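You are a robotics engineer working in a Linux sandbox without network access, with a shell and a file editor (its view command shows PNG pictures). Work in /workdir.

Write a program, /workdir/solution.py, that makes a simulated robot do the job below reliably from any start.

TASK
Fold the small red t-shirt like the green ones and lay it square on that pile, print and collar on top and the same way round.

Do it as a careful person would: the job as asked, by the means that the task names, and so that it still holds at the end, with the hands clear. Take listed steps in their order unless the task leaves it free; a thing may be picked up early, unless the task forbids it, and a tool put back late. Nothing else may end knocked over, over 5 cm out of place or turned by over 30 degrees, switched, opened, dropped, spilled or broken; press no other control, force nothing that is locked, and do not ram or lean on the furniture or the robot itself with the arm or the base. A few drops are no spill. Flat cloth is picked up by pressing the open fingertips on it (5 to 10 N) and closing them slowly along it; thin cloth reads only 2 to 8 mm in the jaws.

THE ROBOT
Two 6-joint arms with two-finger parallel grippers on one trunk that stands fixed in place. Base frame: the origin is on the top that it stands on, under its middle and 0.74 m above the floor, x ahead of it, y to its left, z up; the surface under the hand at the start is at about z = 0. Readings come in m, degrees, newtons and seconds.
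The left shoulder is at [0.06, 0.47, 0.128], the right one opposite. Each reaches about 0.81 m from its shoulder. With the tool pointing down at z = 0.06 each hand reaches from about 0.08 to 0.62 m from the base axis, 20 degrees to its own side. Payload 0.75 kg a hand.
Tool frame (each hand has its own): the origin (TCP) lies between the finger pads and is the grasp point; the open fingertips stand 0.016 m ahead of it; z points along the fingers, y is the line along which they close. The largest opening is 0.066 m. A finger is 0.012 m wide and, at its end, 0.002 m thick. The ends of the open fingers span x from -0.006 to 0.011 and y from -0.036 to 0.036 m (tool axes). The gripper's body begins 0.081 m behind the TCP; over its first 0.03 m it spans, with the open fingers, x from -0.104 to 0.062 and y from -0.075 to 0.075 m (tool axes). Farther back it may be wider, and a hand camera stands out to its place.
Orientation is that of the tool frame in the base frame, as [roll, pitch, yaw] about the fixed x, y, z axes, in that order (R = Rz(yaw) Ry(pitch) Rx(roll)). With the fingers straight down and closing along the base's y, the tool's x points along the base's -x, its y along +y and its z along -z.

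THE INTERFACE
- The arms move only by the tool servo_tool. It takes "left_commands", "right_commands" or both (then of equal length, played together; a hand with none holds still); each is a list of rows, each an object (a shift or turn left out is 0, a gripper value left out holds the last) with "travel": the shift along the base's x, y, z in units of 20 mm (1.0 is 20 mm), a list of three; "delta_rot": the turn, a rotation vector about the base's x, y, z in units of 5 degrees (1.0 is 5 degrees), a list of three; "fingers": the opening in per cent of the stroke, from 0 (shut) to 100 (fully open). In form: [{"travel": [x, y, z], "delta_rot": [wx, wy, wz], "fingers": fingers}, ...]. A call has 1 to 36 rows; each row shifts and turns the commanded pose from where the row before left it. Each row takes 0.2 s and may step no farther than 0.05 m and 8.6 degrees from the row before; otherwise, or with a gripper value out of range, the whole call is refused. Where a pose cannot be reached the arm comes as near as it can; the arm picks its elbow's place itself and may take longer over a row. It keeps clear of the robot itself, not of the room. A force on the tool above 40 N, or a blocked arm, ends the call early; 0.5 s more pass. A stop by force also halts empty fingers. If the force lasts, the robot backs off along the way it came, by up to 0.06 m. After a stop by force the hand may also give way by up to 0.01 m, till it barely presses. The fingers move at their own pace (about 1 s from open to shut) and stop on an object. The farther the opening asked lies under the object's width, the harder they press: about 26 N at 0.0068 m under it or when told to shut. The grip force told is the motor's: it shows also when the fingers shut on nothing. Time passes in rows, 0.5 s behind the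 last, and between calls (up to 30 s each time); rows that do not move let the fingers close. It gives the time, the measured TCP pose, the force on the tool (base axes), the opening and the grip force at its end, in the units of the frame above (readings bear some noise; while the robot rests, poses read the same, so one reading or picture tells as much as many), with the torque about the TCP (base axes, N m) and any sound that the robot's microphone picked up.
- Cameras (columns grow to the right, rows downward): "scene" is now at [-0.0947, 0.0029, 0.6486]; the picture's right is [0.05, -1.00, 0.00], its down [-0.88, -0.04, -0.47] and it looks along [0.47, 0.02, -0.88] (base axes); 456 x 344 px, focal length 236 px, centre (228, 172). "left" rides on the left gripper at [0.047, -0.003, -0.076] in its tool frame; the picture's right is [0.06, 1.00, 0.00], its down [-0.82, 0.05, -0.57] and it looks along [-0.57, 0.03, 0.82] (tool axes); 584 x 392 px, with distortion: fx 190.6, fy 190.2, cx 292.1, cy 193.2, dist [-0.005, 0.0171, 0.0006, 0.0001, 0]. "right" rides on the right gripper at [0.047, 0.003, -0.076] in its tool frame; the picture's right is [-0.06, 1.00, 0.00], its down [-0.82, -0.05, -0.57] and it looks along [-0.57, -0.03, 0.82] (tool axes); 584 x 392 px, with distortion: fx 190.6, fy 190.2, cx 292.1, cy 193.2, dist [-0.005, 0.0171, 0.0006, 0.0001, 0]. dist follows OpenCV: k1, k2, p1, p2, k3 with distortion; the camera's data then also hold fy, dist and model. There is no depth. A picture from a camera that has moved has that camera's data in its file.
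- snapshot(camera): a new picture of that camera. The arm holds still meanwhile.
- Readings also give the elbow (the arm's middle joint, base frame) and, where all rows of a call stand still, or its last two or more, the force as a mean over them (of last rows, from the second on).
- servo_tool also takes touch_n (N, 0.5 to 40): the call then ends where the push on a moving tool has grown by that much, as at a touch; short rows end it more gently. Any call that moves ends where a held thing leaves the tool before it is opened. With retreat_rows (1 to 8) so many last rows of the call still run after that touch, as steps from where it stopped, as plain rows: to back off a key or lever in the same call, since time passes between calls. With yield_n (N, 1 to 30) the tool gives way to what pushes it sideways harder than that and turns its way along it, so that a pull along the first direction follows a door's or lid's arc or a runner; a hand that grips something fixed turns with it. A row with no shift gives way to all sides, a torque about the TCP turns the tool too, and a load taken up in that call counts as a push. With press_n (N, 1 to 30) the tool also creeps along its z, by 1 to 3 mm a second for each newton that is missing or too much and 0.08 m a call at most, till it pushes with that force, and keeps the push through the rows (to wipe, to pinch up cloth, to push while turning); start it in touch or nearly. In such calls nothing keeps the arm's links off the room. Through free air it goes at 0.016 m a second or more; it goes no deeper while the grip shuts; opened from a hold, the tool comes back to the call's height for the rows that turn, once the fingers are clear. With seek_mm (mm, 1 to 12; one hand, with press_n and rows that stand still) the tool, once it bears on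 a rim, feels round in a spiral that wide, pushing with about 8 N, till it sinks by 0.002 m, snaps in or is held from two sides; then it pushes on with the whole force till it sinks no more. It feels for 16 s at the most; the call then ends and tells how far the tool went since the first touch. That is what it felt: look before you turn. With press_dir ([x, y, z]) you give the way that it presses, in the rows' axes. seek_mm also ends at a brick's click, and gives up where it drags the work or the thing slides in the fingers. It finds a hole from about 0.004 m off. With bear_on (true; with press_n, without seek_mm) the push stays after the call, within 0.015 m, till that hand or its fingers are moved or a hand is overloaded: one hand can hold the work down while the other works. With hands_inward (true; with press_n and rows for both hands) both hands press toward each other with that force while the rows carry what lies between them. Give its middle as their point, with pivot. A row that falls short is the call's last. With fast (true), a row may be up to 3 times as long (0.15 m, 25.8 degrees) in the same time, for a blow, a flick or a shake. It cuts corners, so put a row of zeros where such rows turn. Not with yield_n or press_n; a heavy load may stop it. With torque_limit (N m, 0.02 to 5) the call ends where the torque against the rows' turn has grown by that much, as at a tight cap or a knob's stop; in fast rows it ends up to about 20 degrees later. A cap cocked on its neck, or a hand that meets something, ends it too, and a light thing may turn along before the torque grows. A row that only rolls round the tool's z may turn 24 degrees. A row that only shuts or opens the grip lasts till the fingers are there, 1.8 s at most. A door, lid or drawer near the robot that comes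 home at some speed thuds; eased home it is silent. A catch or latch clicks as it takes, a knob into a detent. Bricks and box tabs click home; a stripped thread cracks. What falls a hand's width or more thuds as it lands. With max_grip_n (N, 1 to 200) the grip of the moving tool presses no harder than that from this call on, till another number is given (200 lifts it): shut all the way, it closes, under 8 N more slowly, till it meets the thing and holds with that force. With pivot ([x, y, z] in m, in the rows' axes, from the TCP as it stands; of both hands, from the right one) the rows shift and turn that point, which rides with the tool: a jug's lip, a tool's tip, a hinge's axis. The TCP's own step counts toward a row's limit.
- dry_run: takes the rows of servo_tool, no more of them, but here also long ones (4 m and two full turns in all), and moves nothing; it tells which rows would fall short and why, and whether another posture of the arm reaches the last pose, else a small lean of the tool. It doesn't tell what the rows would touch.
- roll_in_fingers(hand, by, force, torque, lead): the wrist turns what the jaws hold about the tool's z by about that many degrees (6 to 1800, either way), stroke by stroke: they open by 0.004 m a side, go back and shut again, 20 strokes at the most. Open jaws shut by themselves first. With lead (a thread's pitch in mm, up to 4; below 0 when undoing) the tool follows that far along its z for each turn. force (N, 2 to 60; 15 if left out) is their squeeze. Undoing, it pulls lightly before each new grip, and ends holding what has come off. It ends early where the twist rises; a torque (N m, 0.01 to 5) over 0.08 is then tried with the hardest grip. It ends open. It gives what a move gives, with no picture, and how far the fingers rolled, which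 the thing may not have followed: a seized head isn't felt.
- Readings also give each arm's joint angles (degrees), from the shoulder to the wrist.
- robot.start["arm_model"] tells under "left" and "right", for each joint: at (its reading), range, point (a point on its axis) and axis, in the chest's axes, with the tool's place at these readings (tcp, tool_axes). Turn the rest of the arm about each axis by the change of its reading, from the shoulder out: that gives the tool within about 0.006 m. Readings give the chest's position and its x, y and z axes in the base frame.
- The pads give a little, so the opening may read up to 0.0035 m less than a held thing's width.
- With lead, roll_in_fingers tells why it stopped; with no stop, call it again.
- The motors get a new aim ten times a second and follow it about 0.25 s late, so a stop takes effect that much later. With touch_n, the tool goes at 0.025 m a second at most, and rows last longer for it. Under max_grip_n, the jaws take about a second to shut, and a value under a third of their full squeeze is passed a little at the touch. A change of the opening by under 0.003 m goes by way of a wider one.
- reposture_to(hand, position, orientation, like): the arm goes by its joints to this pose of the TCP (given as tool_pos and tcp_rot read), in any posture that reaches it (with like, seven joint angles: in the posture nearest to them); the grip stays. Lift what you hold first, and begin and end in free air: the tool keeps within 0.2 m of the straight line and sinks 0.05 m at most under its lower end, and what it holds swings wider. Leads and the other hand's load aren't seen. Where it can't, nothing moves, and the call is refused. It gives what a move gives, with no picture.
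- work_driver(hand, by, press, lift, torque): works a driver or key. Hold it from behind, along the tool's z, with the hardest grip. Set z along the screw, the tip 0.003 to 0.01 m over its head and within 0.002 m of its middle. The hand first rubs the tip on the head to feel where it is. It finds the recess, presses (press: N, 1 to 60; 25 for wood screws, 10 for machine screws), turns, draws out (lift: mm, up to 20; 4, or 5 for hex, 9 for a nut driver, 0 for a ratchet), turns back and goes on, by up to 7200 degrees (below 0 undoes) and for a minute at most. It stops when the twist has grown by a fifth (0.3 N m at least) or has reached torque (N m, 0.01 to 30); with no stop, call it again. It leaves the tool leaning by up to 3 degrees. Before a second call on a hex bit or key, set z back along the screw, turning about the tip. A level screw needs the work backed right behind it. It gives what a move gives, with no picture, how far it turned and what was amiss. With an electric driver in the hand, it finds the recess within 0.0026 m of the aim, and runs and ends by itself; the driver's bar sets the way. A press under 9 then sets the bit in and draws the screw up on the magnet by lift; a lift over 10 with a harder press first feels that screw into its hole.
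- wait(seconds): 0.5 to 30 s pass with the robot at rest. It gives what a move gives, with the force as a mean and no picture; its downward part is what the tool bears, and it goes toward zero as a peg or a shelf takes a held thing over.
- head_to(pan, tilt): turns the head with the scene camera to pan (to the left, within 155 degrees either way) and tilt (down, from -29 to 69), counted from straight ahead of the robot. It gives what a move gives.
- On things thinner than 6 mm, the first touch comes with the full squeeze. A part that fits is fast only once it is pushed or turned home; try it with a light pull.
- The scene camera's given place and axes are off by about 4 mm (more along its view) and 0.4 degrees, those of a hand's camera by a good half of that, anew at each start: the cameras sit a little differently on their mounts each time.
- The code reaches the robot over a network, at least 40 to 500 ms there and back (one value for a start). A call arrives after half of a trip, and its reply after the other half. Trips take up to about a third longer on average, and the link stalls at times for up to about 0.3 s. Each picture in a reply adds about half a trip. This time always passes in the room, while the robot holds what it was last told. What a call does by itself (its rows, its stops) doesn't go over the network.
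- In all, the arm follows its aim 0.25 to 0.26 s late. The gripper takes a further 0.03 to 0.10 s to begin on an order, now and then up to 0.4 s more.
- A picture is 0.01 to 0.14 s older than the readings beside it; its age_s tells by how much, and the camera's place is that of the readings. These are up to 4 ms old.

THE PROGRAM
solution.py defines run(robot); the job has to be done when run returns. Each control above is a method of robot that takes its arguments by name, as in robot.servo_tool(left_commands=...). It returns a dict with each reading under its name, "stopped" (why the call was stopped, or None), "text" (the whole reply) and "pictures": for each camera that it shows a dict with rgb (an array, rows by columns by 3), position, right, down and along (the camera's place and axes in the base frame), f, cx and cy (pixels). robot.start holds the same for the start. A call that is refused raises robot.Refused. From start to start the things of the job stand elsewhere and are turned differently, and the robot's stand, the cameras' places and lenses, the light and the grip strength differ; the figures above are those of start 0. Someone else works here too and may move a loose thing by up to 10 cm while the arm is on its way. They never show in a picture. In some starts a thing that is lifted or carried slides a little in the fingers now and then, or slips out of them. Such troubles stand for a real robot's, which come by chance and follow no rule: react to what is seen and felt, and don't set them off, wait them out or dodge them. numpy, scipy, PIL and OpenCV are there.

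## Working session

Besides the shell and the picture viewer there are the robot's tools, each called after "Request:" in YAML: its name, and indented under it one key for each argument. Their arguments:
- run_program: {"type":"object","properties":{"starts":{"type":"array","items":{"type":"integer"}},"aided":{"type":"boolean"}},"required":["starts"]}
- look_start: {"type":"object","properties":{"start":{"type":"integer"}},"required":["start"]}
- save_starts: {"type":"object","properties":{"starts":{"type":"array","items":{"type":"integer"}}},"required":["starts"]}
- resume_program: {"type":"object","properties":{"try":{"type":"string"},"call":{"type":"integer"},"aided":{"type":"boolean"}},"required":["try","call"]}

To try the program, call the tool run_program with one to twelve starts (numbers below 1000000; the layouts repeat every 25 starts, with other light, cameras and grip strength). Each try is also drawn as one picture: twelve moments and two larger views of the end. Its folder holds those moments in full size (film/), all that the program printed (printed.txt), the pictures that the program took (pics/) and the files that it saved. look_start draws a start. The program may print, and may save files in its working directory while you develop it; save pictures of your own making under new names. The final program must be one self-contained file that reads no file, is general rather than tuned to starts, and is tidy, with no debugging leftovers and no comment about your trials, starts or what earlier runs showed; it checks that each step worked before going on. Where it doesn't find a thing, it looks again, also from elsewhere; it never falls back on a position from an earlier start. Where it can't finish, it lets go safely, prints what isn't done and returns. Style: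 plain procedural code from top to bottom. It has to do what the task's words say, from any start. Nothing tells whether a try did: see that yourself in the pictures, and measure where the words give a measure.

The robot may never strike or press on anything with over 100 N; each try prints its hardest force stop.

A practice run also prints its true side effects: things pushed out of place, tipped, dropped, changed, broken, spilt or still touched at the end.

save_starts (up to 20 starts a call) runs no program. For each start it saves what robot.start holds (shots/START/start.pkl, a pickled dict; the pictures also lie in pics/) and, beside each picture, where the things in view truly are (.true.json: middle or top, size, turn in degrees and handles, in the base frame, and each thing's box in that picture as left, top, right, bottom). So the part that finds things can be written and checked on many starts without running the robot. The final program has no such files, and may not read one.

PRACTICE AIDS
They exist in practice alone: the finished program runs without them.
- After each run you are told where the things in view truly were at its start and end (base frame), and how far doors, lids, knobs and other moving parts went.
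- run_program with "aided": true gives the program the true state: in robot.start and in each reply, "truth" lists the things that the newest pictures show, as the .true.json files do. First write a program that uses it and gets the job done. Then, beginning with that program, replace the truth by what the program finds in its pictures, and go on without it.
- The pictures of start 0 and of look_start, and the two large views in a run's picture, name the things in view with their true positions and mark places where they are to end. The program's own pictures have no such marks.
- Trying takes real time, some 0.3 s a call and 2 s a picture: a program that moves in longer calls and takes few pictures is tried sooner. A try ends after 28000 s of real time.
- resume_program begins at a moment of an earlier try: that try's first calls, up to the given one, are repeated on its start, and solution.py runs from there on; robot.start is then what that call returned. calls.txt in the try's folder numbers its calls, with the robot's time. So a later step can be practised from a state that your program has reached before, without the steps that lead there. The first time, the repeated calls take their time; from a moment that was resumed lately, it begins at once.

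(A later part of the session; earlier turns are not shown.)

```bash
cd /workdir && cat dev/base.py
```

```text
"""Fold the red t-shirt like the green ones and lay it on their pile."""
import cv2
import numpy as np
from scipy.ndimage import map_coordinates
from scipy.optimize import least_squares
from scipy.spatial.transform import Rotation

SIDE = {"left": 1, "right": -1}
HAND = {1: "left", -1: "right"}
UP = np.array([0.0, 0.0, 1.0])
TIP = 0.016            # the fingertips stand this far ahead of the TCP
WRIST = 0.216          # from the fingertips back to the wrist's middle
ARM = 0.606            # from the shoulder to the wrist, stretched out
CELL = 0.002           # cell size of the top view of the table
MAP = np.stack(np.broadcast_arrays(*np.ogrid[0:0.85:CELL, -0.6:0.95:CELL], 0.0), axis=-1)

state = {}             # the last readings and each hand's commanded pose


# ---------------------------------------------------------------- geometry

def unit(vector):
    return vector / np.linalg.norm(vector)


def at_height(point, z):
    return np.array([point[0], point[1], z])


def heading(angle):
    return np.array([np.cos(angle), np.sin(angle), 0.0])


def pointing_down(facing):
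    """Fingers down, closing across `facing`, with the hand's camera looking along it."""
    return Rotation.from_matrix(np.column_stack([-facing, np.cross(UP, facing), -UP]))


def leaned(turn, toward, degrees):
    """Swing the fingertips toward a level direction."""
    return Rotation.from_rotvec(np.cross(toward, UP) * np.radians(degrees)) * turn


def shoulder(hand):
    return state["shoulder"][hand]


def reachable(hand, tip, turn):
    """Whether the arm takes this pose with both its elbow and its wrist well short of straight."""
    fingers = turn.apply(UP)
    arm = tip - WRIST * fingers - shoulder(hand)
    stretch = np.linalg.norm(arm)
    if not 0.17 < stretch < ARM - 0.02:
        return False
    forearm_slope = np.arccos(stretch / ARM) - np.arcsin(arm[2] / stretch)
    return fingers @ (np.sin(forearm_slope) * unit(at_height(arm, 0)) + np.cos(forearm_slope) * UP) < -0.2


def within_reach(hand, tip, turn, toward=None):
    """Lean the tool, along its arm's direction unless told another, as little as the arm needs."""
    if toward is None:
        toward = unit(at_height(tip - shoulder(hand), 0))
    for degrees in sorted(range(-60, 61), key=abs):
        if reachable(hand, tip, leaned(turn, toward, degrees)):
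            return leaned(turn, toward, degrees)
    raise RuntimeError("the shirt is out of reach")


# ---------------------------------------------------------------- moving

def measured(hand):
    """Fingertip position and tool orientation, as the motors read them."""
    turn = Rotation.from_euler("xyz", state["reading"][hand + "_tcp_rot"], degrees=True)
    return np.array(state["reading"][hand + "_tool_pos"]) + TIP * turn.apply(UP), turn


def opening(hand):
    return state["reading"][hand + "_width"]


def move(robot, paths, step=0.045, rest=0, **options):
    """Take the hands together through their lists of (fingertip, orientation, opening)."""
    rows = {hand: [] for hand in paths}
    for goals in zip(*paths.values()):
        shifts, spins = {}, {}
        for hand, (tip, turn, _) in zip(paths, goals):
            last_tip, last_turn = state[hand]
            shifts[hand] = tip - last_tip - TIP * (turn.apply(UP) - last_turn.apply(UP))
            spins[hand] = (turn * last_turn.inv()).as_rotvec(degrees=True)
            state[hand] = (tip, turn)
        count = 1 + int(max(max(np.linalg.norm(shifts[hand]) / step, np.linalg.norm(spins[hand]) / 8.4)
                            for hand in paths))
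        for hand, (_, _, width) in zip(paths, goals):
            row = {"travel": (shifts[hand] / count / 0.02).tolist(), "delta_rot": (spins[hand] / count / 5).tolist()}
            if width is not None:
                row["fingers"] = float(np.clip(100 * width / 0.066, 0, 100))
            rows[hand] += [row] * count
    for hand in paths:
        rows[hand] += [{}] * rest
    for first in range(0, max(map(len, rows.values())), 36):
        reply = robot.servo_tool(**{hand + "_commands": rows[hand][first:first + 36] for hand in paths}, **options)
        state["reading"] = reply
        if reply["stopped"]:
            break
    arrived = not reply["stopped"] and all(np.linalg.norm(measured(hand)[0] - state[hand][0]) < 0.04 for hand in paths)
    if not arrived:
        for hand in paths:
            state[hand] = measured(hand)
    return arrived


def set_fingers(robot, hands, widths, rest=0):
    move(robot, {hand: [(*state[hand], width) for width in widths] for hand in hands}, rest=rest)


def park(robot):
    """Raise the hands and take them to the sides, out of the scene camera's way."""
    paths = {}
    for hand, side in SIDE.items():
        tip, turn = state[hand]
        above = at_height(tip, max(tip[2], 0.13))
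        aside = np.array([0.38, side * 0.42, 0.30])
        paths[hand] = [(above, within_reach(hand, above, turn), None)]
        paths[hand] += route(hand, paths[hand][0], (aside, pointing_down(heading(0))), None)
    move(robot, paths)
    for hand in SIDE:
        if np.abs(measured(hand)[0] - state[hand][0]).max() > 0.009:
            state[hand] = measured(hand)


def wrist_roll(hand, tip, turn):
    """The tool's turn about the vertical, counted from the arm's own direction, and its lean."""
    lean = Rotation.align_vectors([turn.apply(UP)], [-UP])[0]
    facing = (lean.inv() * turn).apply([-1, 0, 0])
    outward = tip - shoulder(hand)
    return np.arctan2(np.cross(outward, facing)[2], outward @ facing), lean.as_rotvec()


def route(hand, start, goal, width, count=8):
    """Waypoints along a straight line that turn the wrist the way round that it can go."""
    roll_a, lean_a = wrist_roll(hand, *start[:2])
    roll_b, lean_b = wrist_roll(hand, *goal[:2])
    path = []
    for t in np.linspace(0, 1, count + 1)[1:]:
        tip = start[0] + t * (goal[0] - start[0])
        outward = tip - shoulder(hand)
        facing = heading(np.arctan2(outward[1], outward[0]) + roll_a + t * (roll_b - roll_a))
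        turn = Rotation.from_rotvec(lean_a + t * (lean_b - lean_a)) * pointing_down(facing)
        path.append((tip, within_reach(hand, tip, turn), width))
    return path


# ---------------------------------------------------------------- seeing

def redness(rgb):
    r, g, b = cv2.split(cv2.GaussianBlur(rgb.astype(np.float32), (0, 0), 0.6))
    return (r - 2 * g + np.minimum(b, g)) / (r + 15) - 0.2


def greenness(rgb):
    r, g, b = cv2.split(cv2.GaussianBlur(rgb.astype(np.float32), (0, 0), 0.6))
    return (g - np.maximum(r, 1.08 * b)) / (g + 15) - 0.01


def woodiness(rgb):
    r, g, b = cv2.split(cv2.GaussianBlur(rgb.astype(np.float32), (0, 0), 0.8))
    warm = (r > 1.15 * b) & (r > g) & (redness(rgb) < 0)
    warm &= g > 0.5 * np.percentile(np.append(g[warm], 100), 80)
    blueness = b / (r + 1)
    return (warm & (np.abs(blueness / np.median(np.append(blueness[warm], 0.6)) - 1) < 0.27)).astype(np.float32) - 0.5


def pixels_of(picture, points):
    """Where points of the base frame show in a picture of the scene camera."""
    offset = points - picture["position"]
    depth = np.maximum(offset @ picture["along"], 1e-3)
    return np.stack([picture["cx"] + picture["f"] * (offset @ picture["right"]) / depth,
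                     picture["cy"] + picture["f"] * (offset @ picture["down"]) / depth], axis=-1)


def rays_of(picture, pixels):
    lens = np.array([[picture["f"], 0, picture["cx"]], [0, picture.get("fy", picture["f"]), picture["cy"]], [0, 0, 1]])
    flat = cv2.undistortPoints(np.array(pixels, float).reshape(-1, 1, 2), lens,
                               np.array(picture.get("dist", np.zeros(5)), float))[:, 0]
    return flat[:, :1] * picture["right"] + flat[:, 1:] * picture["down"] + picture["along"]


def take_picture(robot, camera):
    return robot.snapshot(camera=camera)["pictures"][camera]


def from_above(picture, score, height):
    """Where a score of the scene picture is positive, drawn on the level plane at that height."""
    pixels = pixels_of(picture, MAP + height * UP).astype(np.float32)
    return (cv2.remap(score, pixels, None, cv2.INTER_LINEAR, borderValue=-1) > 0).astype(np.uint8)


def largest_blot(mask):
    mask = cv2.morphologyEx(mask, cv2.MORPH_OPEN, np.ones((3, 3)))
    return max(cv2.findContours(mask, cv2.RETR_EXTERNAL, cv2.CHAIN_APPROX_NONE)[0], key=cv2.contourArea, default=None)


def patch_of(mask, height):
    """The largest blot of a top view: its cells, its outline and a map of distances to that outline."""
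    contour = largest_blot(mask)
    if contour is None or cv2.contourArea(contour) * CELL ** 2 < 0.012:
        return None
    mask = cv2.drawContours(np.zeros_like(mask), [contour], 0, 1, -1)
    outside = cv2.distanceTransform(1 - mask, cv2.DIST_L2, 5)
    inside = cv2.distanceTransform(mask, cv2.DIST_L2, 5)
    distance = cv2.GaussianBlur(np.where(mask, 0.5 - inside, outside - 0.5) * CELL, (0, 0), 1.2)
    return {"middle": MAP[mask > 0].mean(axis=0), "outline": MAP[contour[:, 0, 1], contour[:, 0, 0]],
            "distance": distance, "height": height}


def red_patch(picture, height):
    return patch_of(from_above(picture, redness(picture["rgb"]), height), height)


def footprint(picture, score, bottom, top):
    """The plan of a thick, convex thing: what its silhouettes at its bottom and at its top have in common."""
    common = np.ones(MAP.shape[:2], np.uint8)
    for height in (bottom, top):
        contour = largest_blot(from_above(picture, score, height))
        if contour is None:
            return None
        common &= cv2.fillConvexPoly(np.zeros_like(common), cv2.convexHull(contour), 1)
    return patch_of(common, (bottom + top) / 2)


def rectangle(patch, roughly):
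    """Middle, axes and size of a folded shirt whose collar lies roughly in the given direction."""
    rim = patch["outline"] - patch["middle"]
    angles = np.arctan2(roughly[1], roughly[0]) + np.radians(np.arange(-45, 45))
    angle = min(angles, key=lambda a: np.ptp(rim @ heading(a)) * np.ptp(rim @ heading(a + np.pi / 2)))
    for _ in range(2):
        u, v = rim @ heading(angle), rim @ heading(angle + np.pi / 2)
        sides = [(np.abs(u) < 0.33 * np.ptp(u)) & (sign * v > 0) for sign in (1, -1)]
        angle += np.mean([np.polyfit(u[side], v[side], 1)[0] for side in sides])
    along, across = heading(angle), heading(angle + np.pi / 2)
    left, right = (np.mean(rim[side] @ across) for side in sides)
    low, high = np.percentile(rim @ along, [4, 99.5])
    return {"middle": patch["middle"] + (low + high) / 2 * along + (left + right) / 2 * across,
            "along": along, "across": across, "length": high - low + CELL, "width": left - right + CELL}


def green_pile(picture, top):
    """The pile's rectangle; its collar is at the end away from the print."""
    score = greenness(picture["rgb"])
    patch = footprint(picture, score, 0.2 * top, 0.85 * top)
    if patch is None:
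        return None
    printed = from_above(picture, -score, top) & (patch["distance"] < -0.008)
    if printed.sum() < 50:
        return None
    return dict(patch, **rectangle(patch, patch["middle"] - MAP[printed > 0].mean(axis=0)), top=top)


def distance_to(patch, points):
    """Distance from a patch's outline: below zero inside it."""
    cells = (points - MAP[0, 0])[:, :2].T / CELL
    return map_coordinates(patch["distance"], cells, order=1, mode="nearest", output=float)


def search(robot, what, finder):
    """Look for a thing with the hands out of the way, turning the head till all of it shows."""
    if any(state[hand][0][2] < 0.27 for hand in SIDE):
        park(robot)
    for pan, tilt in ((12, 55), (-15, 55), (38, 50), (5, 40)):
        if np.abs(np.subtract(state["reading"]["head pan, tilt"], (pan, tilt))).max() > 2:
            state["reading"] = robot.head_to(pan=pan, tilt=tilt)
        state["scene"] = picture = take_picture(robot, "scene")
        found = finder(picture)
        if found is not None:
            pixels = pixels_of(picture, found["outline"] + found["height"] * UP)
            if (pixels > 6).all() and (pixels < np.array(picture["rgb"].shape[1::-1]) - 7).all():
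                return found
    raise RuntimeError(what + " is not in view")


def find_shirt(robot, height):
    return search(robot, "the red shirt", lambda picture: red_patch(picture, height))


def spread_shirt(patch):
    """Axes and landmarks of the spread shirt, found from its mirror symmetry."""
    middle = patch["middle"]
    rim = patch["outline"] - middle

    def asymmetry(angle):
        across = np.cross(UP, heading(angle))
        return np.abs(distance_to(patch, middle + rim - 2 * np.outer(rim @ across, across))).mean()

    angle = min(np.radians(np.arange(-90, 90, 0.5)), key=asymmetry)
    along = heading(angle)
    across = np.cross(UP, along)
    if rim[np.argmax(np.abs(rim @ across))] @ along < 0:
        along, across = -along, -across
    u, v = rim @ along, rim @ across
    hem = np.median(u[(u < 0) & (np.abs(v) < 0.5 * v.max())]) - CELL / 2
    half_width = np.median(np.abs(v[(u > 0.8 * hem) & (u < 0.2 * hem)])) + CELL / 2
    return {**patch, "hem": at_height(middle + hem * along, 0), "along": along, "across": across,
            "length": u.max() - hem, "half_width": half_width, "span": np.ptp(v),
            "cuff": np.mean([u[v.argmax()], u[v.argmin()]]) - hem, "asymmetry": asymmetry(angle)}


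def edge_along(patch, start, direction):
    """Where a line from a point inside a patch leaves it."""
    line = start + np.outer(np.arange(0, 0.5, 0.001), direction)
    inside = np.flatnonzero(distance_to(patch, line) < 0)
    if len(inside) == 0:
        raise RuntimeError("the shirt does not lie as expected")
    return at_height(line[inside[-1]], 0)


def rim_rays(picture):
    """Sight lines to the places where red cloth borders on the bare table."""
    score = redness(picture["rgb"])
    red = cv2.morphologyEx((score > 0).astype(np.uint8), cv2.MORPH_OPEN, np.ones((3, 3)))
    wood = woodiness(picture["rgb"]) > 0
    other = cv2.morphologyEx((~wood & (red == 0)).astype(np.uint8), cv2.MORPH_OPEN, np.ones((2, 2)))
    other[[0, -1]] = other[:, [0, -1]] = 1
    rim = (red > cv2.erode(red, np.ones((3, 3)))) & (cv2.dilate(other, np.ones((7, 7))) == 0)
    slope = np.stack(np.gradient(score), axis=-1)[rim]
    refined = np.argwhere(rim) - np.clip(slope * (score[rim] / ((slope ** 2).sum(axis=1) + 1e-6))[:, None], -1, 1)
    return rays_of(picture, refined[::1 + len(refined) // 400, ::-1]) if len(refined) >= 30 else None


def hand_error(robot, hand, patch, spot):
    """How far the hand truly is from its reading: match the shirt's outline in its camera to the scene's."""
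    picture = take_picture(robot, hand)
    rays = rim_rays(picture)
    if rays is None:
        return None
    tip = measured(hand)[0]

    def rim(error):
        spin = Rotation.from_rotvec(error[3:])
        eye = tip + error[:3] + spin.apply(picture["position"] - tip)
        turned = spin.apply(rays)
        depth = (patch["height"] - eye[2]) / np.minimum(turned[:, 2], -0.1)
        return eye + turned * depth[:, None], 0.002 + 0.05 * depth ** 2

    def misfit(error):
        points, blur = rim(error)
        terms = distance_to(patch, points) / blur
        return np.concatenate([terms / (1 + terms ** 2) ** 0.3, error[:3] / 0.004, error[3:] / 0.02])

    error = least_squares(misfit, np.zeros(6), x_scale=[0.005] * 3 + [0.03] * 3, max_nfev=30).x
    points, blur = rim(error)
    matched = np.mean(np.abs(distance_to(patch, points)) < 2 * blur)
    near = points[(np.linalg.norm(points - spot, axis=1) < 0.05) & (np.abs(distance_to(patch, points)) < 0.015)]
    local = least_squares(lambda shift: np.append(distance_to(patch, near + at_height(shift, 0)), shift), [0.0, 0.0],
                          x_scale=0.005, max_nfev=10).x
    log("hand_error", hand, np.round(error[:3] * 1000, 1), np.round(np.degrees(error[3:]), 1), round(matched, 2), len(near), np.round(local * 1000, 1))
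    if matched < 0.55 or np.linalg.norm(error[:3]) > 0.028:
        return None
    return error[:3] + at_height(local, 0), Rotation.from_rotvec(error[3:])


def shifted(points, pivot, shift):
    """Points after a slide over the table; `shift` is x, y and a turn about the pivot."""
    return pivot + at_height(shift, 0) + Rotation.from_rotvec(shift[2] * UP).apply(points - pivot)


def track(robot, patch, pivot, out, guess):
    """How the part of the shirt that stays on the table, inside the pivot, has slid since `patch` was seen."""
    picture = take_picture(robot, "scene")
    rays = rim_rays(picture)
    if rays is None:
        return guess
    seen = picture["position"] + rays * ((patch["height"] - picture["position"][2]) / rays[:, 2:])

    def misfit(shift, scale):
        before = pivot + Rotation.from_rotvec(-shift[2] * UP).apply(seen - pivot - at_height(shift, 0))
        terms = distance_to(patch, before) / scale
        return np.concatenate([terms / (1 + terms ** 2) ** 0.4, (shift - guess) / [0.02, 0.02, 0.05]])

    shift = guess
    seen = seen[(seen - shifted(pivot, pivot, guess)) @ Rotation.from_rotvec(guess[2] * UP).apply(out) < -0.02]
    for scale in (0.02, 0.006, 0.002):
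        shift = least_squares(misfit, shift, args=(scale,), x_scale=[0.01, 0.01, 0.05], max_nfev=20).x
    log("track", np.round(guess, 3), np.round(shift, 3), len(seen), np.mean(np.abs(misfit(shift, 0.002)) < 1).round(2))
    return shift
```

```bash
cd /workdir && cat dev/fold.py && cat dev/var.py dev/dbg.py build.sh
```

```text
# ---------------------------------------------------------------- handling the cloth

def bearing(vector):
    return np.arctan2(vector[1], vector[0])


def angle_between(first, second):
    return np.arctan2(np.cross(first, second)[2], first @ second)


def outward_of(hand, point):
    return unit(at_height(point - shoulder(hand), 0))


def travel(robot, goals, width):
    """Take the hands through free air to poses over the cloth."""
    paths = {}
    for hand, (tip, turn) in goals.items():
        paths[hand] = route(hand, state[hand], (at_height(tip, max(tip[2], 0.13)), turn), width)
        paths[hand].append((tip, within_reach(hand, tip, turn), None))
    if not move(robot, paths):
        raise RuntimeError("the way to the shirt is blocked")


def softness(hand):
    """How far the hand gives way upward for each newton: the farther out, the softer the arm."""
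    return np.sum(at_height(state[hand][0] - shoulder(hand), 0) ** 2) / 330


def press(robot, goals, force):
    """Set the fingertips on the cloth, and command them lower till they press with this force."""
    move(robot, {hand: [(tip + 0.003 * UP, turn, None)] for hand, (tip, turn) in goals.items()}, step=0.015)
    for _ in range(8):
        missing = {hand: force - state["reading"][hand + "_contact_force"][2] for hand in goals}
        lower = {hand: [(state[hand][0] - np.clip(missing[hand] * softness(hand), 0.001, 0.005) * UP, state[hand][1], None)]
                 for hand in goals if missing[hand] > 0.25 * force}
        if not lower:
            return
        move(robot, lower)


def slide(robot, spots, pivot, shift, width=0.008):
    """Slide and turn the shirt on the table, with fingertips pressed on it at the given spots."""
    count = 2 + int((np.linalg.norm(shift[:2]) + 0.22 * abs(shift[2])) / 0.025)
    paths = {}
    for hand, spot in spots.items():
        facing = bearing(outward_of(hand, pivot)) - shift[2] / 2
        paths[hand] = []
        for t in np.linspace(0, 1, count + 1):
            point = shifted(spot + 0.025 * min(1, 3 * t) * (spot - pivot), pivot, t * shift)
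            turn = pointing_down(heading(facing + t * shift[2]))
            paths[hand].append((point, within_reach(hand, point + 0.02 * outward_of(hand, point), turn)))
    travel(robot, {hand: (path[0][0] + 0.035 * UP, path[0][1]) for hand, path in paths.items()}, width)
    press(robot, {hand: path[0] for hand, path in paths.items()}, 6)
    for hand, path in paths.items():
        paths[hand] = [(at_height(point, state[hand][0][2] - P["deeper"]), turn, None) for point, turn in path[1:]]
    move(robot, paths, **P["slide"])
    log("SLID")
    move(robot, {hand: [(at_height(state[hand][0], 0.05), state[hand][1], None)] for hand in spots}, step=0.025)


def room_around(picture):
    """A map of distances to whatever is neither bare table nor the red shirt."""
    r, g, b = cv2.split(cv2.GaussianBlur(picture["rgb"].astype(np.float32), (0, 0), 0.8))
    free = from_above(picture, np.minimum(r - 1.15 * b, r - g), 0)
    free = cv2.morphologyEx(free, cv2.MORPH_CLOSE, np.ones((9, 9)))
    return {"distance": CELL * cv2.distanceTransform(free, cv2.DIST_L2, 5)}


def sideways_shift(shirt):
    """The slide that lays the spread shirt across the table where there is room, so that each arm has one end."""
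    room = room_around(state["scene"])
    best = None
    for side in (1, -1):
        for offset in np.arange(0.03, 0.125, 0.01):
            shift = at_height(np.array([0.325, side * offset, 0]) - shirt["middle"], angle_between(shirt["along"], heading(side * 1.67)))
            gap = min(distance_to(room, shifted(shirt["outline"], shirt["middle"], t * shift)).min() for t in (0.4, 0.7, 1))
            cost = -10 * min(gap, 0.03) + 0.3 * np.linalg.norm(shift[:2]) + 0.05 * abs(shift[2]) + abs(offset - 0.06)
            if best is None or cost < best[0]:
                best = (cost, side, shift, gap)
    log("sideways", best[1], best[2].round(3), round(best[3], 3))
    return best[1:3]


def pinch(robot, patch, edges, out, bite, spread, tilt):
    """Pinch up the shirt's edge at each hand's place. Gives the hands' errors, or None if it did not work."""
    goals, errors, facings = {}, {}, {}
    width = bite + 0.008
    for hand, edge in edges.items():
        tip = edge + (width / 2 - bite) * out
        facings[hand] = facing = np.cross(UP, out) * np.sign(np.cross(UP, out) @ outward_of(hand, tip))
        turn = leaned(leaned(pointing_down(facing), facing, spread), -out, tilt[0])
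        goals[hand] = (tip, within_reach(hand, tip, turn, facing))
    travel(robot, {hand: (tip - 0.07 * turn.apply(UP), turn) for hand, (tip, turn) in goals.items()}, width)
    for hand, (tip, turn) in goals.items():
        found = hand_error(robot, hand, patch, edges[hand])
        if found is None:
            return None
        errors[hand] = at_height(found[0], 0)
        goals[hand] = (tip - errors[hand], within_reach(hand, tip - errors[hand], found[1].inv() * turn, facings[hand]))
    press(robot, goals, P["force"])
    for hand in edges: take_picture(robot, hand)
    move(robot, {hand: [(state[hand][0] - 0.002 * t * UP, leaned(state[hand][1], out, (tilt[0] - tilt[1]) * min(1, 1.6 * t)), (1 - t) * width)
                        for t in np.linspace(0, 1, 9)[1:]] for hand in edges}, rest=2)
    if state["reading"]["stopped"]:
        set_fingers(robot, edges, [0], rest=2)
    for hand in edges: take_picture(robot, hand)
    for hand in edges:
        errors[hand][2] = 0.001 - measured(hand)[0][2]
    log("PINCH", [round(opening(hand) * 1000, 1) for hand in edges])
    if min(opening(hand) for hand in edges) < 0.0016:
        set_fingers(robot, edges, [width / 2, width])
        return None
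    return errors


def let_go(robot, hands, width=0.03):
    """Open about the lower finger, then draw the fingers out along themselves."""
    paths = {}
    for hand in hands:
        tip, turn = state[hand]
        raised = tip + abs(turn.apply([0, 1, 0])[2]) * width / 2 * UP
        paths[hand] = [(tip + t * (raised - tip), turn, t * width) for t in (0.4, 0.8, 1, 1)]
        for back in (0.015, 0.035, 0.06):
            point = raised - back * turn.apply(UP)
            paths[hand].append((point, within_reach(hand, point, turn), None))
    move(robot, paths)


def fold_over(robot, patch, edges, crease, out, bite, height, spread, tilt, arc, lay):
    """Pinch an edge, carry it in an arc over the crease, set it down and let go."""
    errors = pinch(robot, patch, edges, out, bite, spread, tilt)
    if errors is None:
        return False
    shift = track(robot, patch, crease, out, at_height(0.005 * out, 0))
    log("nominal", [float(round((edge - crease) @ out - bite, 3)) for edge in edges.values()])
    crease, out = shifted(crease, crease, shift), Rotation.from_rotvec(shift[2] * UP).apply(out)
    paths = {}
    for hand in edges:
        tip, turn = measured(hand)[0] + errors[hand], state[hand][1]
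        radius = (tip - crease) @ out
        log("radius", round(radius, 3))
        foot = at_height(tip - radius * out, 0) - errors[hand]
        facing = np.cross(UP, out) * np.sign(np.cross(UP, out) @ outward_of(hand, tip))
        excess = np.degrees(np.arcsin(turn.apply(UP) @ facing)) - spread - 4
        paths[hand] = []
        for t in np.linspace(0, 1, 15)[1:]:
            point = foot + radius * np.cos(t * np.pi) * out + np.hypot(height * min(1, 2 * t), arc * radius * np.sin(t * np.pi)) * UP
            paths[hand].append((point, within_reach(hand, point, leaned(leaned(turn, facing, -t * excess), out, t * lay)), None))
    held = move(robot, paths)
    log("HELD", held, [round(opening(hand) * 1000, 1) for hand in edges])
    take_picture(robot, "scene")
    let_go(robot, edges)
    return True


def follow(robot, shirt, crease, out, guess=np.zeros(3)):
    """The shirt's axes, brought up to date from the part of it that is still spread."""
    shift = track(robot, shirt, crease, out, guess)
    spin = Rotation.from_rotvec(shift[2] * UP)
    return dict(shirt, hem=shifted(shirt["hem"], crease, shift), along=spin.apply(shirt["along"]), across=spin.apply(shirt["across"]))


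def fold_side(robot, patch, shirt, side, width, bias):
    """Fold one side in, with one hand at the cuff and the other at the hem's corner."""
    along, out = shirt["along"], side * shirt["across"]
    collar_side = 1 if along[1] > 0 else -1
    edges = {HAND[collar_side]: edge_along(patch, shirt["hem"] + (shirt["cuff"] - 0.012) * along, out),
             HAND[-collar_side]: edge_along(patch, shirt["hem"] + 0.025 * along, out)}
    return fold_over(robot, patch, edges, shirt["hem"] + 0.2 * along + width / 2 * out, out, P["bite"], 0.016, 0,
                     np.add(P["tilt"], bias), 0.7, 38)


def fold_end(robot, patch, strip, bias):
    along, across = strip["along"], strip["across"]
    edges = {hand: edge_along(patch, strip["middle"] + 0.067 * side * across, -along) for hand, side in SIDE.items()}
    crease = strip["middle"] + (0.012 if P["mode"] == "V" else -0.006) * along
    return fold_over(robot, patch, edges, crease, -along, 0.032, 0.026, 23, np.add((13, 4), bias), P["endarc"], 15)


def snap(robot):
    take_picture(robot, "scene"); take_picture(robot, "left")


def transfer(robot, pack, pile):
    u, v = P["grip"][0] * pack["length"] / 2, P["grip"][1] * pack["width"] / 2
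    out = unit(u * pack["along"] + v * pack["across"])
    ahead = unit(u * pile["along"] + abs(v) * pile["across"])
    bite = P["packbite"]
    edge = edge_along(pack, pack["middle"], out)
    errors = pinch(robot, pack, {"left": edge}, out, bite, 0, (12, 4))
    if errors is None:
        return False
    inner = (edge - pack["middle"]) @ out - bite + 0.005
    hang = inner + np.hypot(u, v)
    tip, turn = measured("left")[0], state["left"][1]
    upright = pointing_down(unit(at_height(turn.apply([-1, 0, 0]), 0)))
    final = Rotation.from_rotvec(angle_between(out if P["mode"] == "V" else -out, ahead) * UP) * upright
    end = pile["middle"] + inner * ahead + (pile["top"] + 0.012) * UP
    entry = pile["middle"] - np.hypot(u, v) * ahead
    go = lambda path: (move(robot, {"left": [(p, within_reach("left", p, r), None) for p, r in path]}), snap(robot))
    T = lambda n: np.linspace(0, 1, n + 1)[1:]
    if P["mode"] == "V":
        go([(tip + t * (entry - tip) + min(1, 2 * t) * 0.07 * UP, final) for t in T(6)])
        path = [(at_height(entry + t * (end - entry), 0.075 - 0.02 * t), leaned(final, -ahead, 20 * t)) for t in T(15)]
        go(path[:5]); go(path[5:10]); go(path[10:])
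    elif P["mode"] == "D":
        top = entry + P["top"][0] * ahead + (hang + P["top"][1]) * UP
        go([(tip + (1 - np.cos(t * np.pi / 2)) * at_height(top - tip, 0) + min(top[2], hang) * np.sin(t * np.pi / 2) * UP
             + max(0, top[2] - hang) * t ** 4 * UP, final) for t in T(14)])
        path = [(top + t * (end - top) + P["bulge"] * np.sin(t * np.pi) * (ahead + UP), leaned(final, -ahead, 50 * t)) for t in T(12)]
        go(path[:4]); go(path[4:8]); go(path[8:])
    else:
        go([(tip - hang * (1 - np.cos(t * np.pi / 2)) * 0.9 * out + (hang + 0.02) * np.sin(t * np.pi / 2) * UP, upright) for t in T(10)])
        start = end - (hang + 0.025) * ahead + (hang + 0.01) * UP
        high = (at_height(state["left"][0], start[2]), upright)
        move(robot, {"left": route("left", state["left"], high, None, 2) + route("left", high, (start, final), None, 14)})
        path = [(start + t * (end - start) + P["bulge"] * np.sin(t * np.pi) * (ahead + UP), leaned(final, -ahead, 22 * t)) for t in T(15)]
        go(path[:6]); go(path[6:11]); go(path[11:])
    let_go(robot, ["left"], 0.035)
    return True


def find_pack(robot, roughly, base=0):
    pack = search(robot, "the red shirt", lambda picture: footprint(picture, redness(picture["rgb"]), base + 0.004, base + 0.016))
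    return dict(pack, **rectangle(pack, roughly))


def run(robot):
    state["reading"] = robot.start
    state["shoulder"] = {hand: np.add(robot.start["chest position"], robot.start["arm_model"][hand]["point"][1])
                         for hand in SIDE}
    for hand in SIDE:
        state[hand] = measured(hand)
    variant(robot)
    if robot.start["clock"] < 1: fold(robot)
    finish(robot)


def fold(robot):
    for attempt in range(4):
        patch = find_shirt(robot, 0.002)
        shirt = flat = spread_shirt(patch)
        side, shift = sideways_shift(flat)
        if abs(shift[0]) < 0.02 and abs(shift[1]) < 0.03 and abs(shift[2]) < 0.14:
            break
        along, out = flat["along"], side * flat["across"]
        spots = {HAND[side]: flat["hem"] + 0.35 * along + 0.125 * out, HAND[-side]: flat["hem"] + 0.045 * along - 0.125 * out}
        slide(robot, spots, flat["middle"], shift)
    brief("flat", flat)
    side = 1 if flat["across"][0] > 0 else -1
    first_out = side * flat["across"]
    for side in (side, -side):
        for bias in (0, 3, -3):
            done = fold_side(robot, patch, shirt, side, 0.184, bias)
            patch = find_shirt(robot, 0.003)
            if not done or side * flat["across"] @ first_out > 0:
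                shirt = follow(robot, flat, flat["middle"] + 0.06 * first_out, first_out)
            if done: break
        else: return
    strip = rectangle(patch, shirt["along"])
    brief("strip", strip)
    collar_side = 1 if strip["along"][1] > 0 else -1
    spots = {HAND[end * collar_side]: strip["middle"] + end * (strip["length"] / 2 - 0.04) * strip["along"] for end in (1, -1)}
    goal = heading(np.pi if P["mode"] == "V" else 0)
    slide(robot, spots, strip["middle"], at_height(np.array([0.37, 0.01, 0]) - strip["middle"], angle_between(strip["along"], goal)))
    for bias in (0, 3, -3):
        patch = find_shirt(robot, 0.005)
        strip = rectangle(patch, heading(0))
        brief("strip", strip)
        if fold_end(robot, patch, strip, bias): break


def finish(robot):
    pile = search(robot, "the green pile", lambda picture: green_pile(picture, 0.042))
    pack = find_pack(robot, heading(0))
    brief("pack", pack); brief("pile", pile)
    if pack["length"] > 0.27: return
    if P["mode"] != "C":
        place = pile["middle"] + P["place"][0] * pile["along"] + P["place"][1] * pile["across"]
        slide(robot, {"left": pack["middle"]}, pack["middle"], at_height(place - pack["middle"], angle_between(pack["along"], pile["along"])), 0.066)
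    for attempt in range(2):
        pack = find_pack(robot, pile["along"])
        brief("pack", pack)
        if transfer(robot, pack, pile): break
    pack = find_pack(robot, pile["along"], 0.042)
    brief("end", pack)
    inspect(robot, pack)


P={}
def variant(robot):
    k=int(os.getcwd().split('start')[-1])%25
    P.update(bite=0.032,force=7,tilt=[(10,3),(6,2)][k%2],endarc=[0.5,0.7][k//2%2],packbite=0.032)
    P.update([dict(deeper=0.004,slide={}),dict(deeper=0,slide=dict(press_n=4,press_dir=[0,0,-1]))][k//3%2])
    D=dict(mode='D',grip=(0,-1),place=(0,-0.215))
    V=dict(mode='V',grip=(-1,1),place=(0.245,-0.22),endarc=0.45,packbite=0.04)
    C=dict(mode='C',grip=(-1,0),packbite=0.025)
    P.update({0:dict(D,top=(0.02,0.01),bulge=0.025),1:V,2:dict(C,bulge=0.0),3:dict(D,top=(0.02,0.01),bulge=0.025),
      4:V,5:dict(D,top=(0.0,0.04),bulge=0.01),6:V,7:dict(D,top=(0.0,0.04),bulge=0.025),8:dict(D,top=(0.02,0.01),bulge=0.025),9:dict(C,bulge=0.02),
      10:dict(C,bulge=0.01),11:dict(D,top=(0.0,0.04),bulge=0.015)}[k])
    log('variant',k,P)
def brief(n,d):
    log(n.upper(),d['middle'][:2].round(3),'ang %.1f'%np.degrees(bearing(d['along'])),{k:round(float(v),3) for k,v in d.items() if np.ndim(v)==0})
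def inspect(robot,pack):
    c=pack['middle']; f=pack['along']
    goal=(at_height(c,pack['height']+0.10)+0.075*f,leaned(pointing_down(f),-f,0))
    goal=(goal[0],within_reach('left',*goal))
    move(robot,{'left':route('left',state['left'],goal,0.066)}); take_picture(robot,'left')
    park(robot)


# ---- development only
import os, time, pickle
_log=open('log.txt','w'); _t0=time.time(); _n=[0]; _rec=[]
def log(*a):
    print(*a,file=_log,flush=True)
class _Spy:
    def __init__(s,r): s._r=r; s.start=r.start; s.Refused=r.Refused
    def __getattr__(s,n):
        f=getattr(s._r,n)
        def g(**k):
            r=f(**k); _n[0]+=1
            ex=[l for l in r['text'].split('\n') if not l.startswith(('left','right','chest','head','clock','taken'))]
            m='#%d %s t=%s real=%d'%(_n[0],n,r.get('clock'),time.time()-_t0)
            if n=='snapshot':
                m+=' '+k['camera']; _rec.append((_n[0],k['camera'],r['pictures'][k['camera']],{a:b for a,b in state['reading'].items() if a!='pictures'},r.get('truth')))
            for h in SIDE:
                if h+'_commands' in k:
                    R=Rotation.from_euler('xyz',r[h+'_tcp_rot'],degrees=True); tip=np.array(r[h+'_tool_pos'])+TIP*R.apply(UP)
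                    m+=' | %s n=%d tip %s lag %s F %s w %.1f'%(h[0],len(k[h+'_commands']),np.round(tip*1000).astype(int),np.round((tip-state[h][0])*1000).astype(int),r[h+'_contact_force'],r[h+'_width']*1000)
            log(m,*ex)
            return r
        return g
_run=run
def run(robot):
    log(os.getcwd())
    try: _run(_Spy(robot))
    except Exception:
        import traceback; log(traceback.format_exc()); print(traceback.format_exc()[-300:])
    finally: pickle.dump(_rec,open('rec.pkl','wb'))
cat dev/base.py dev/fold.py dev/var.py dev/dbg.py > solution.py; python3 -m py_compile solution.py && echo built; date
```

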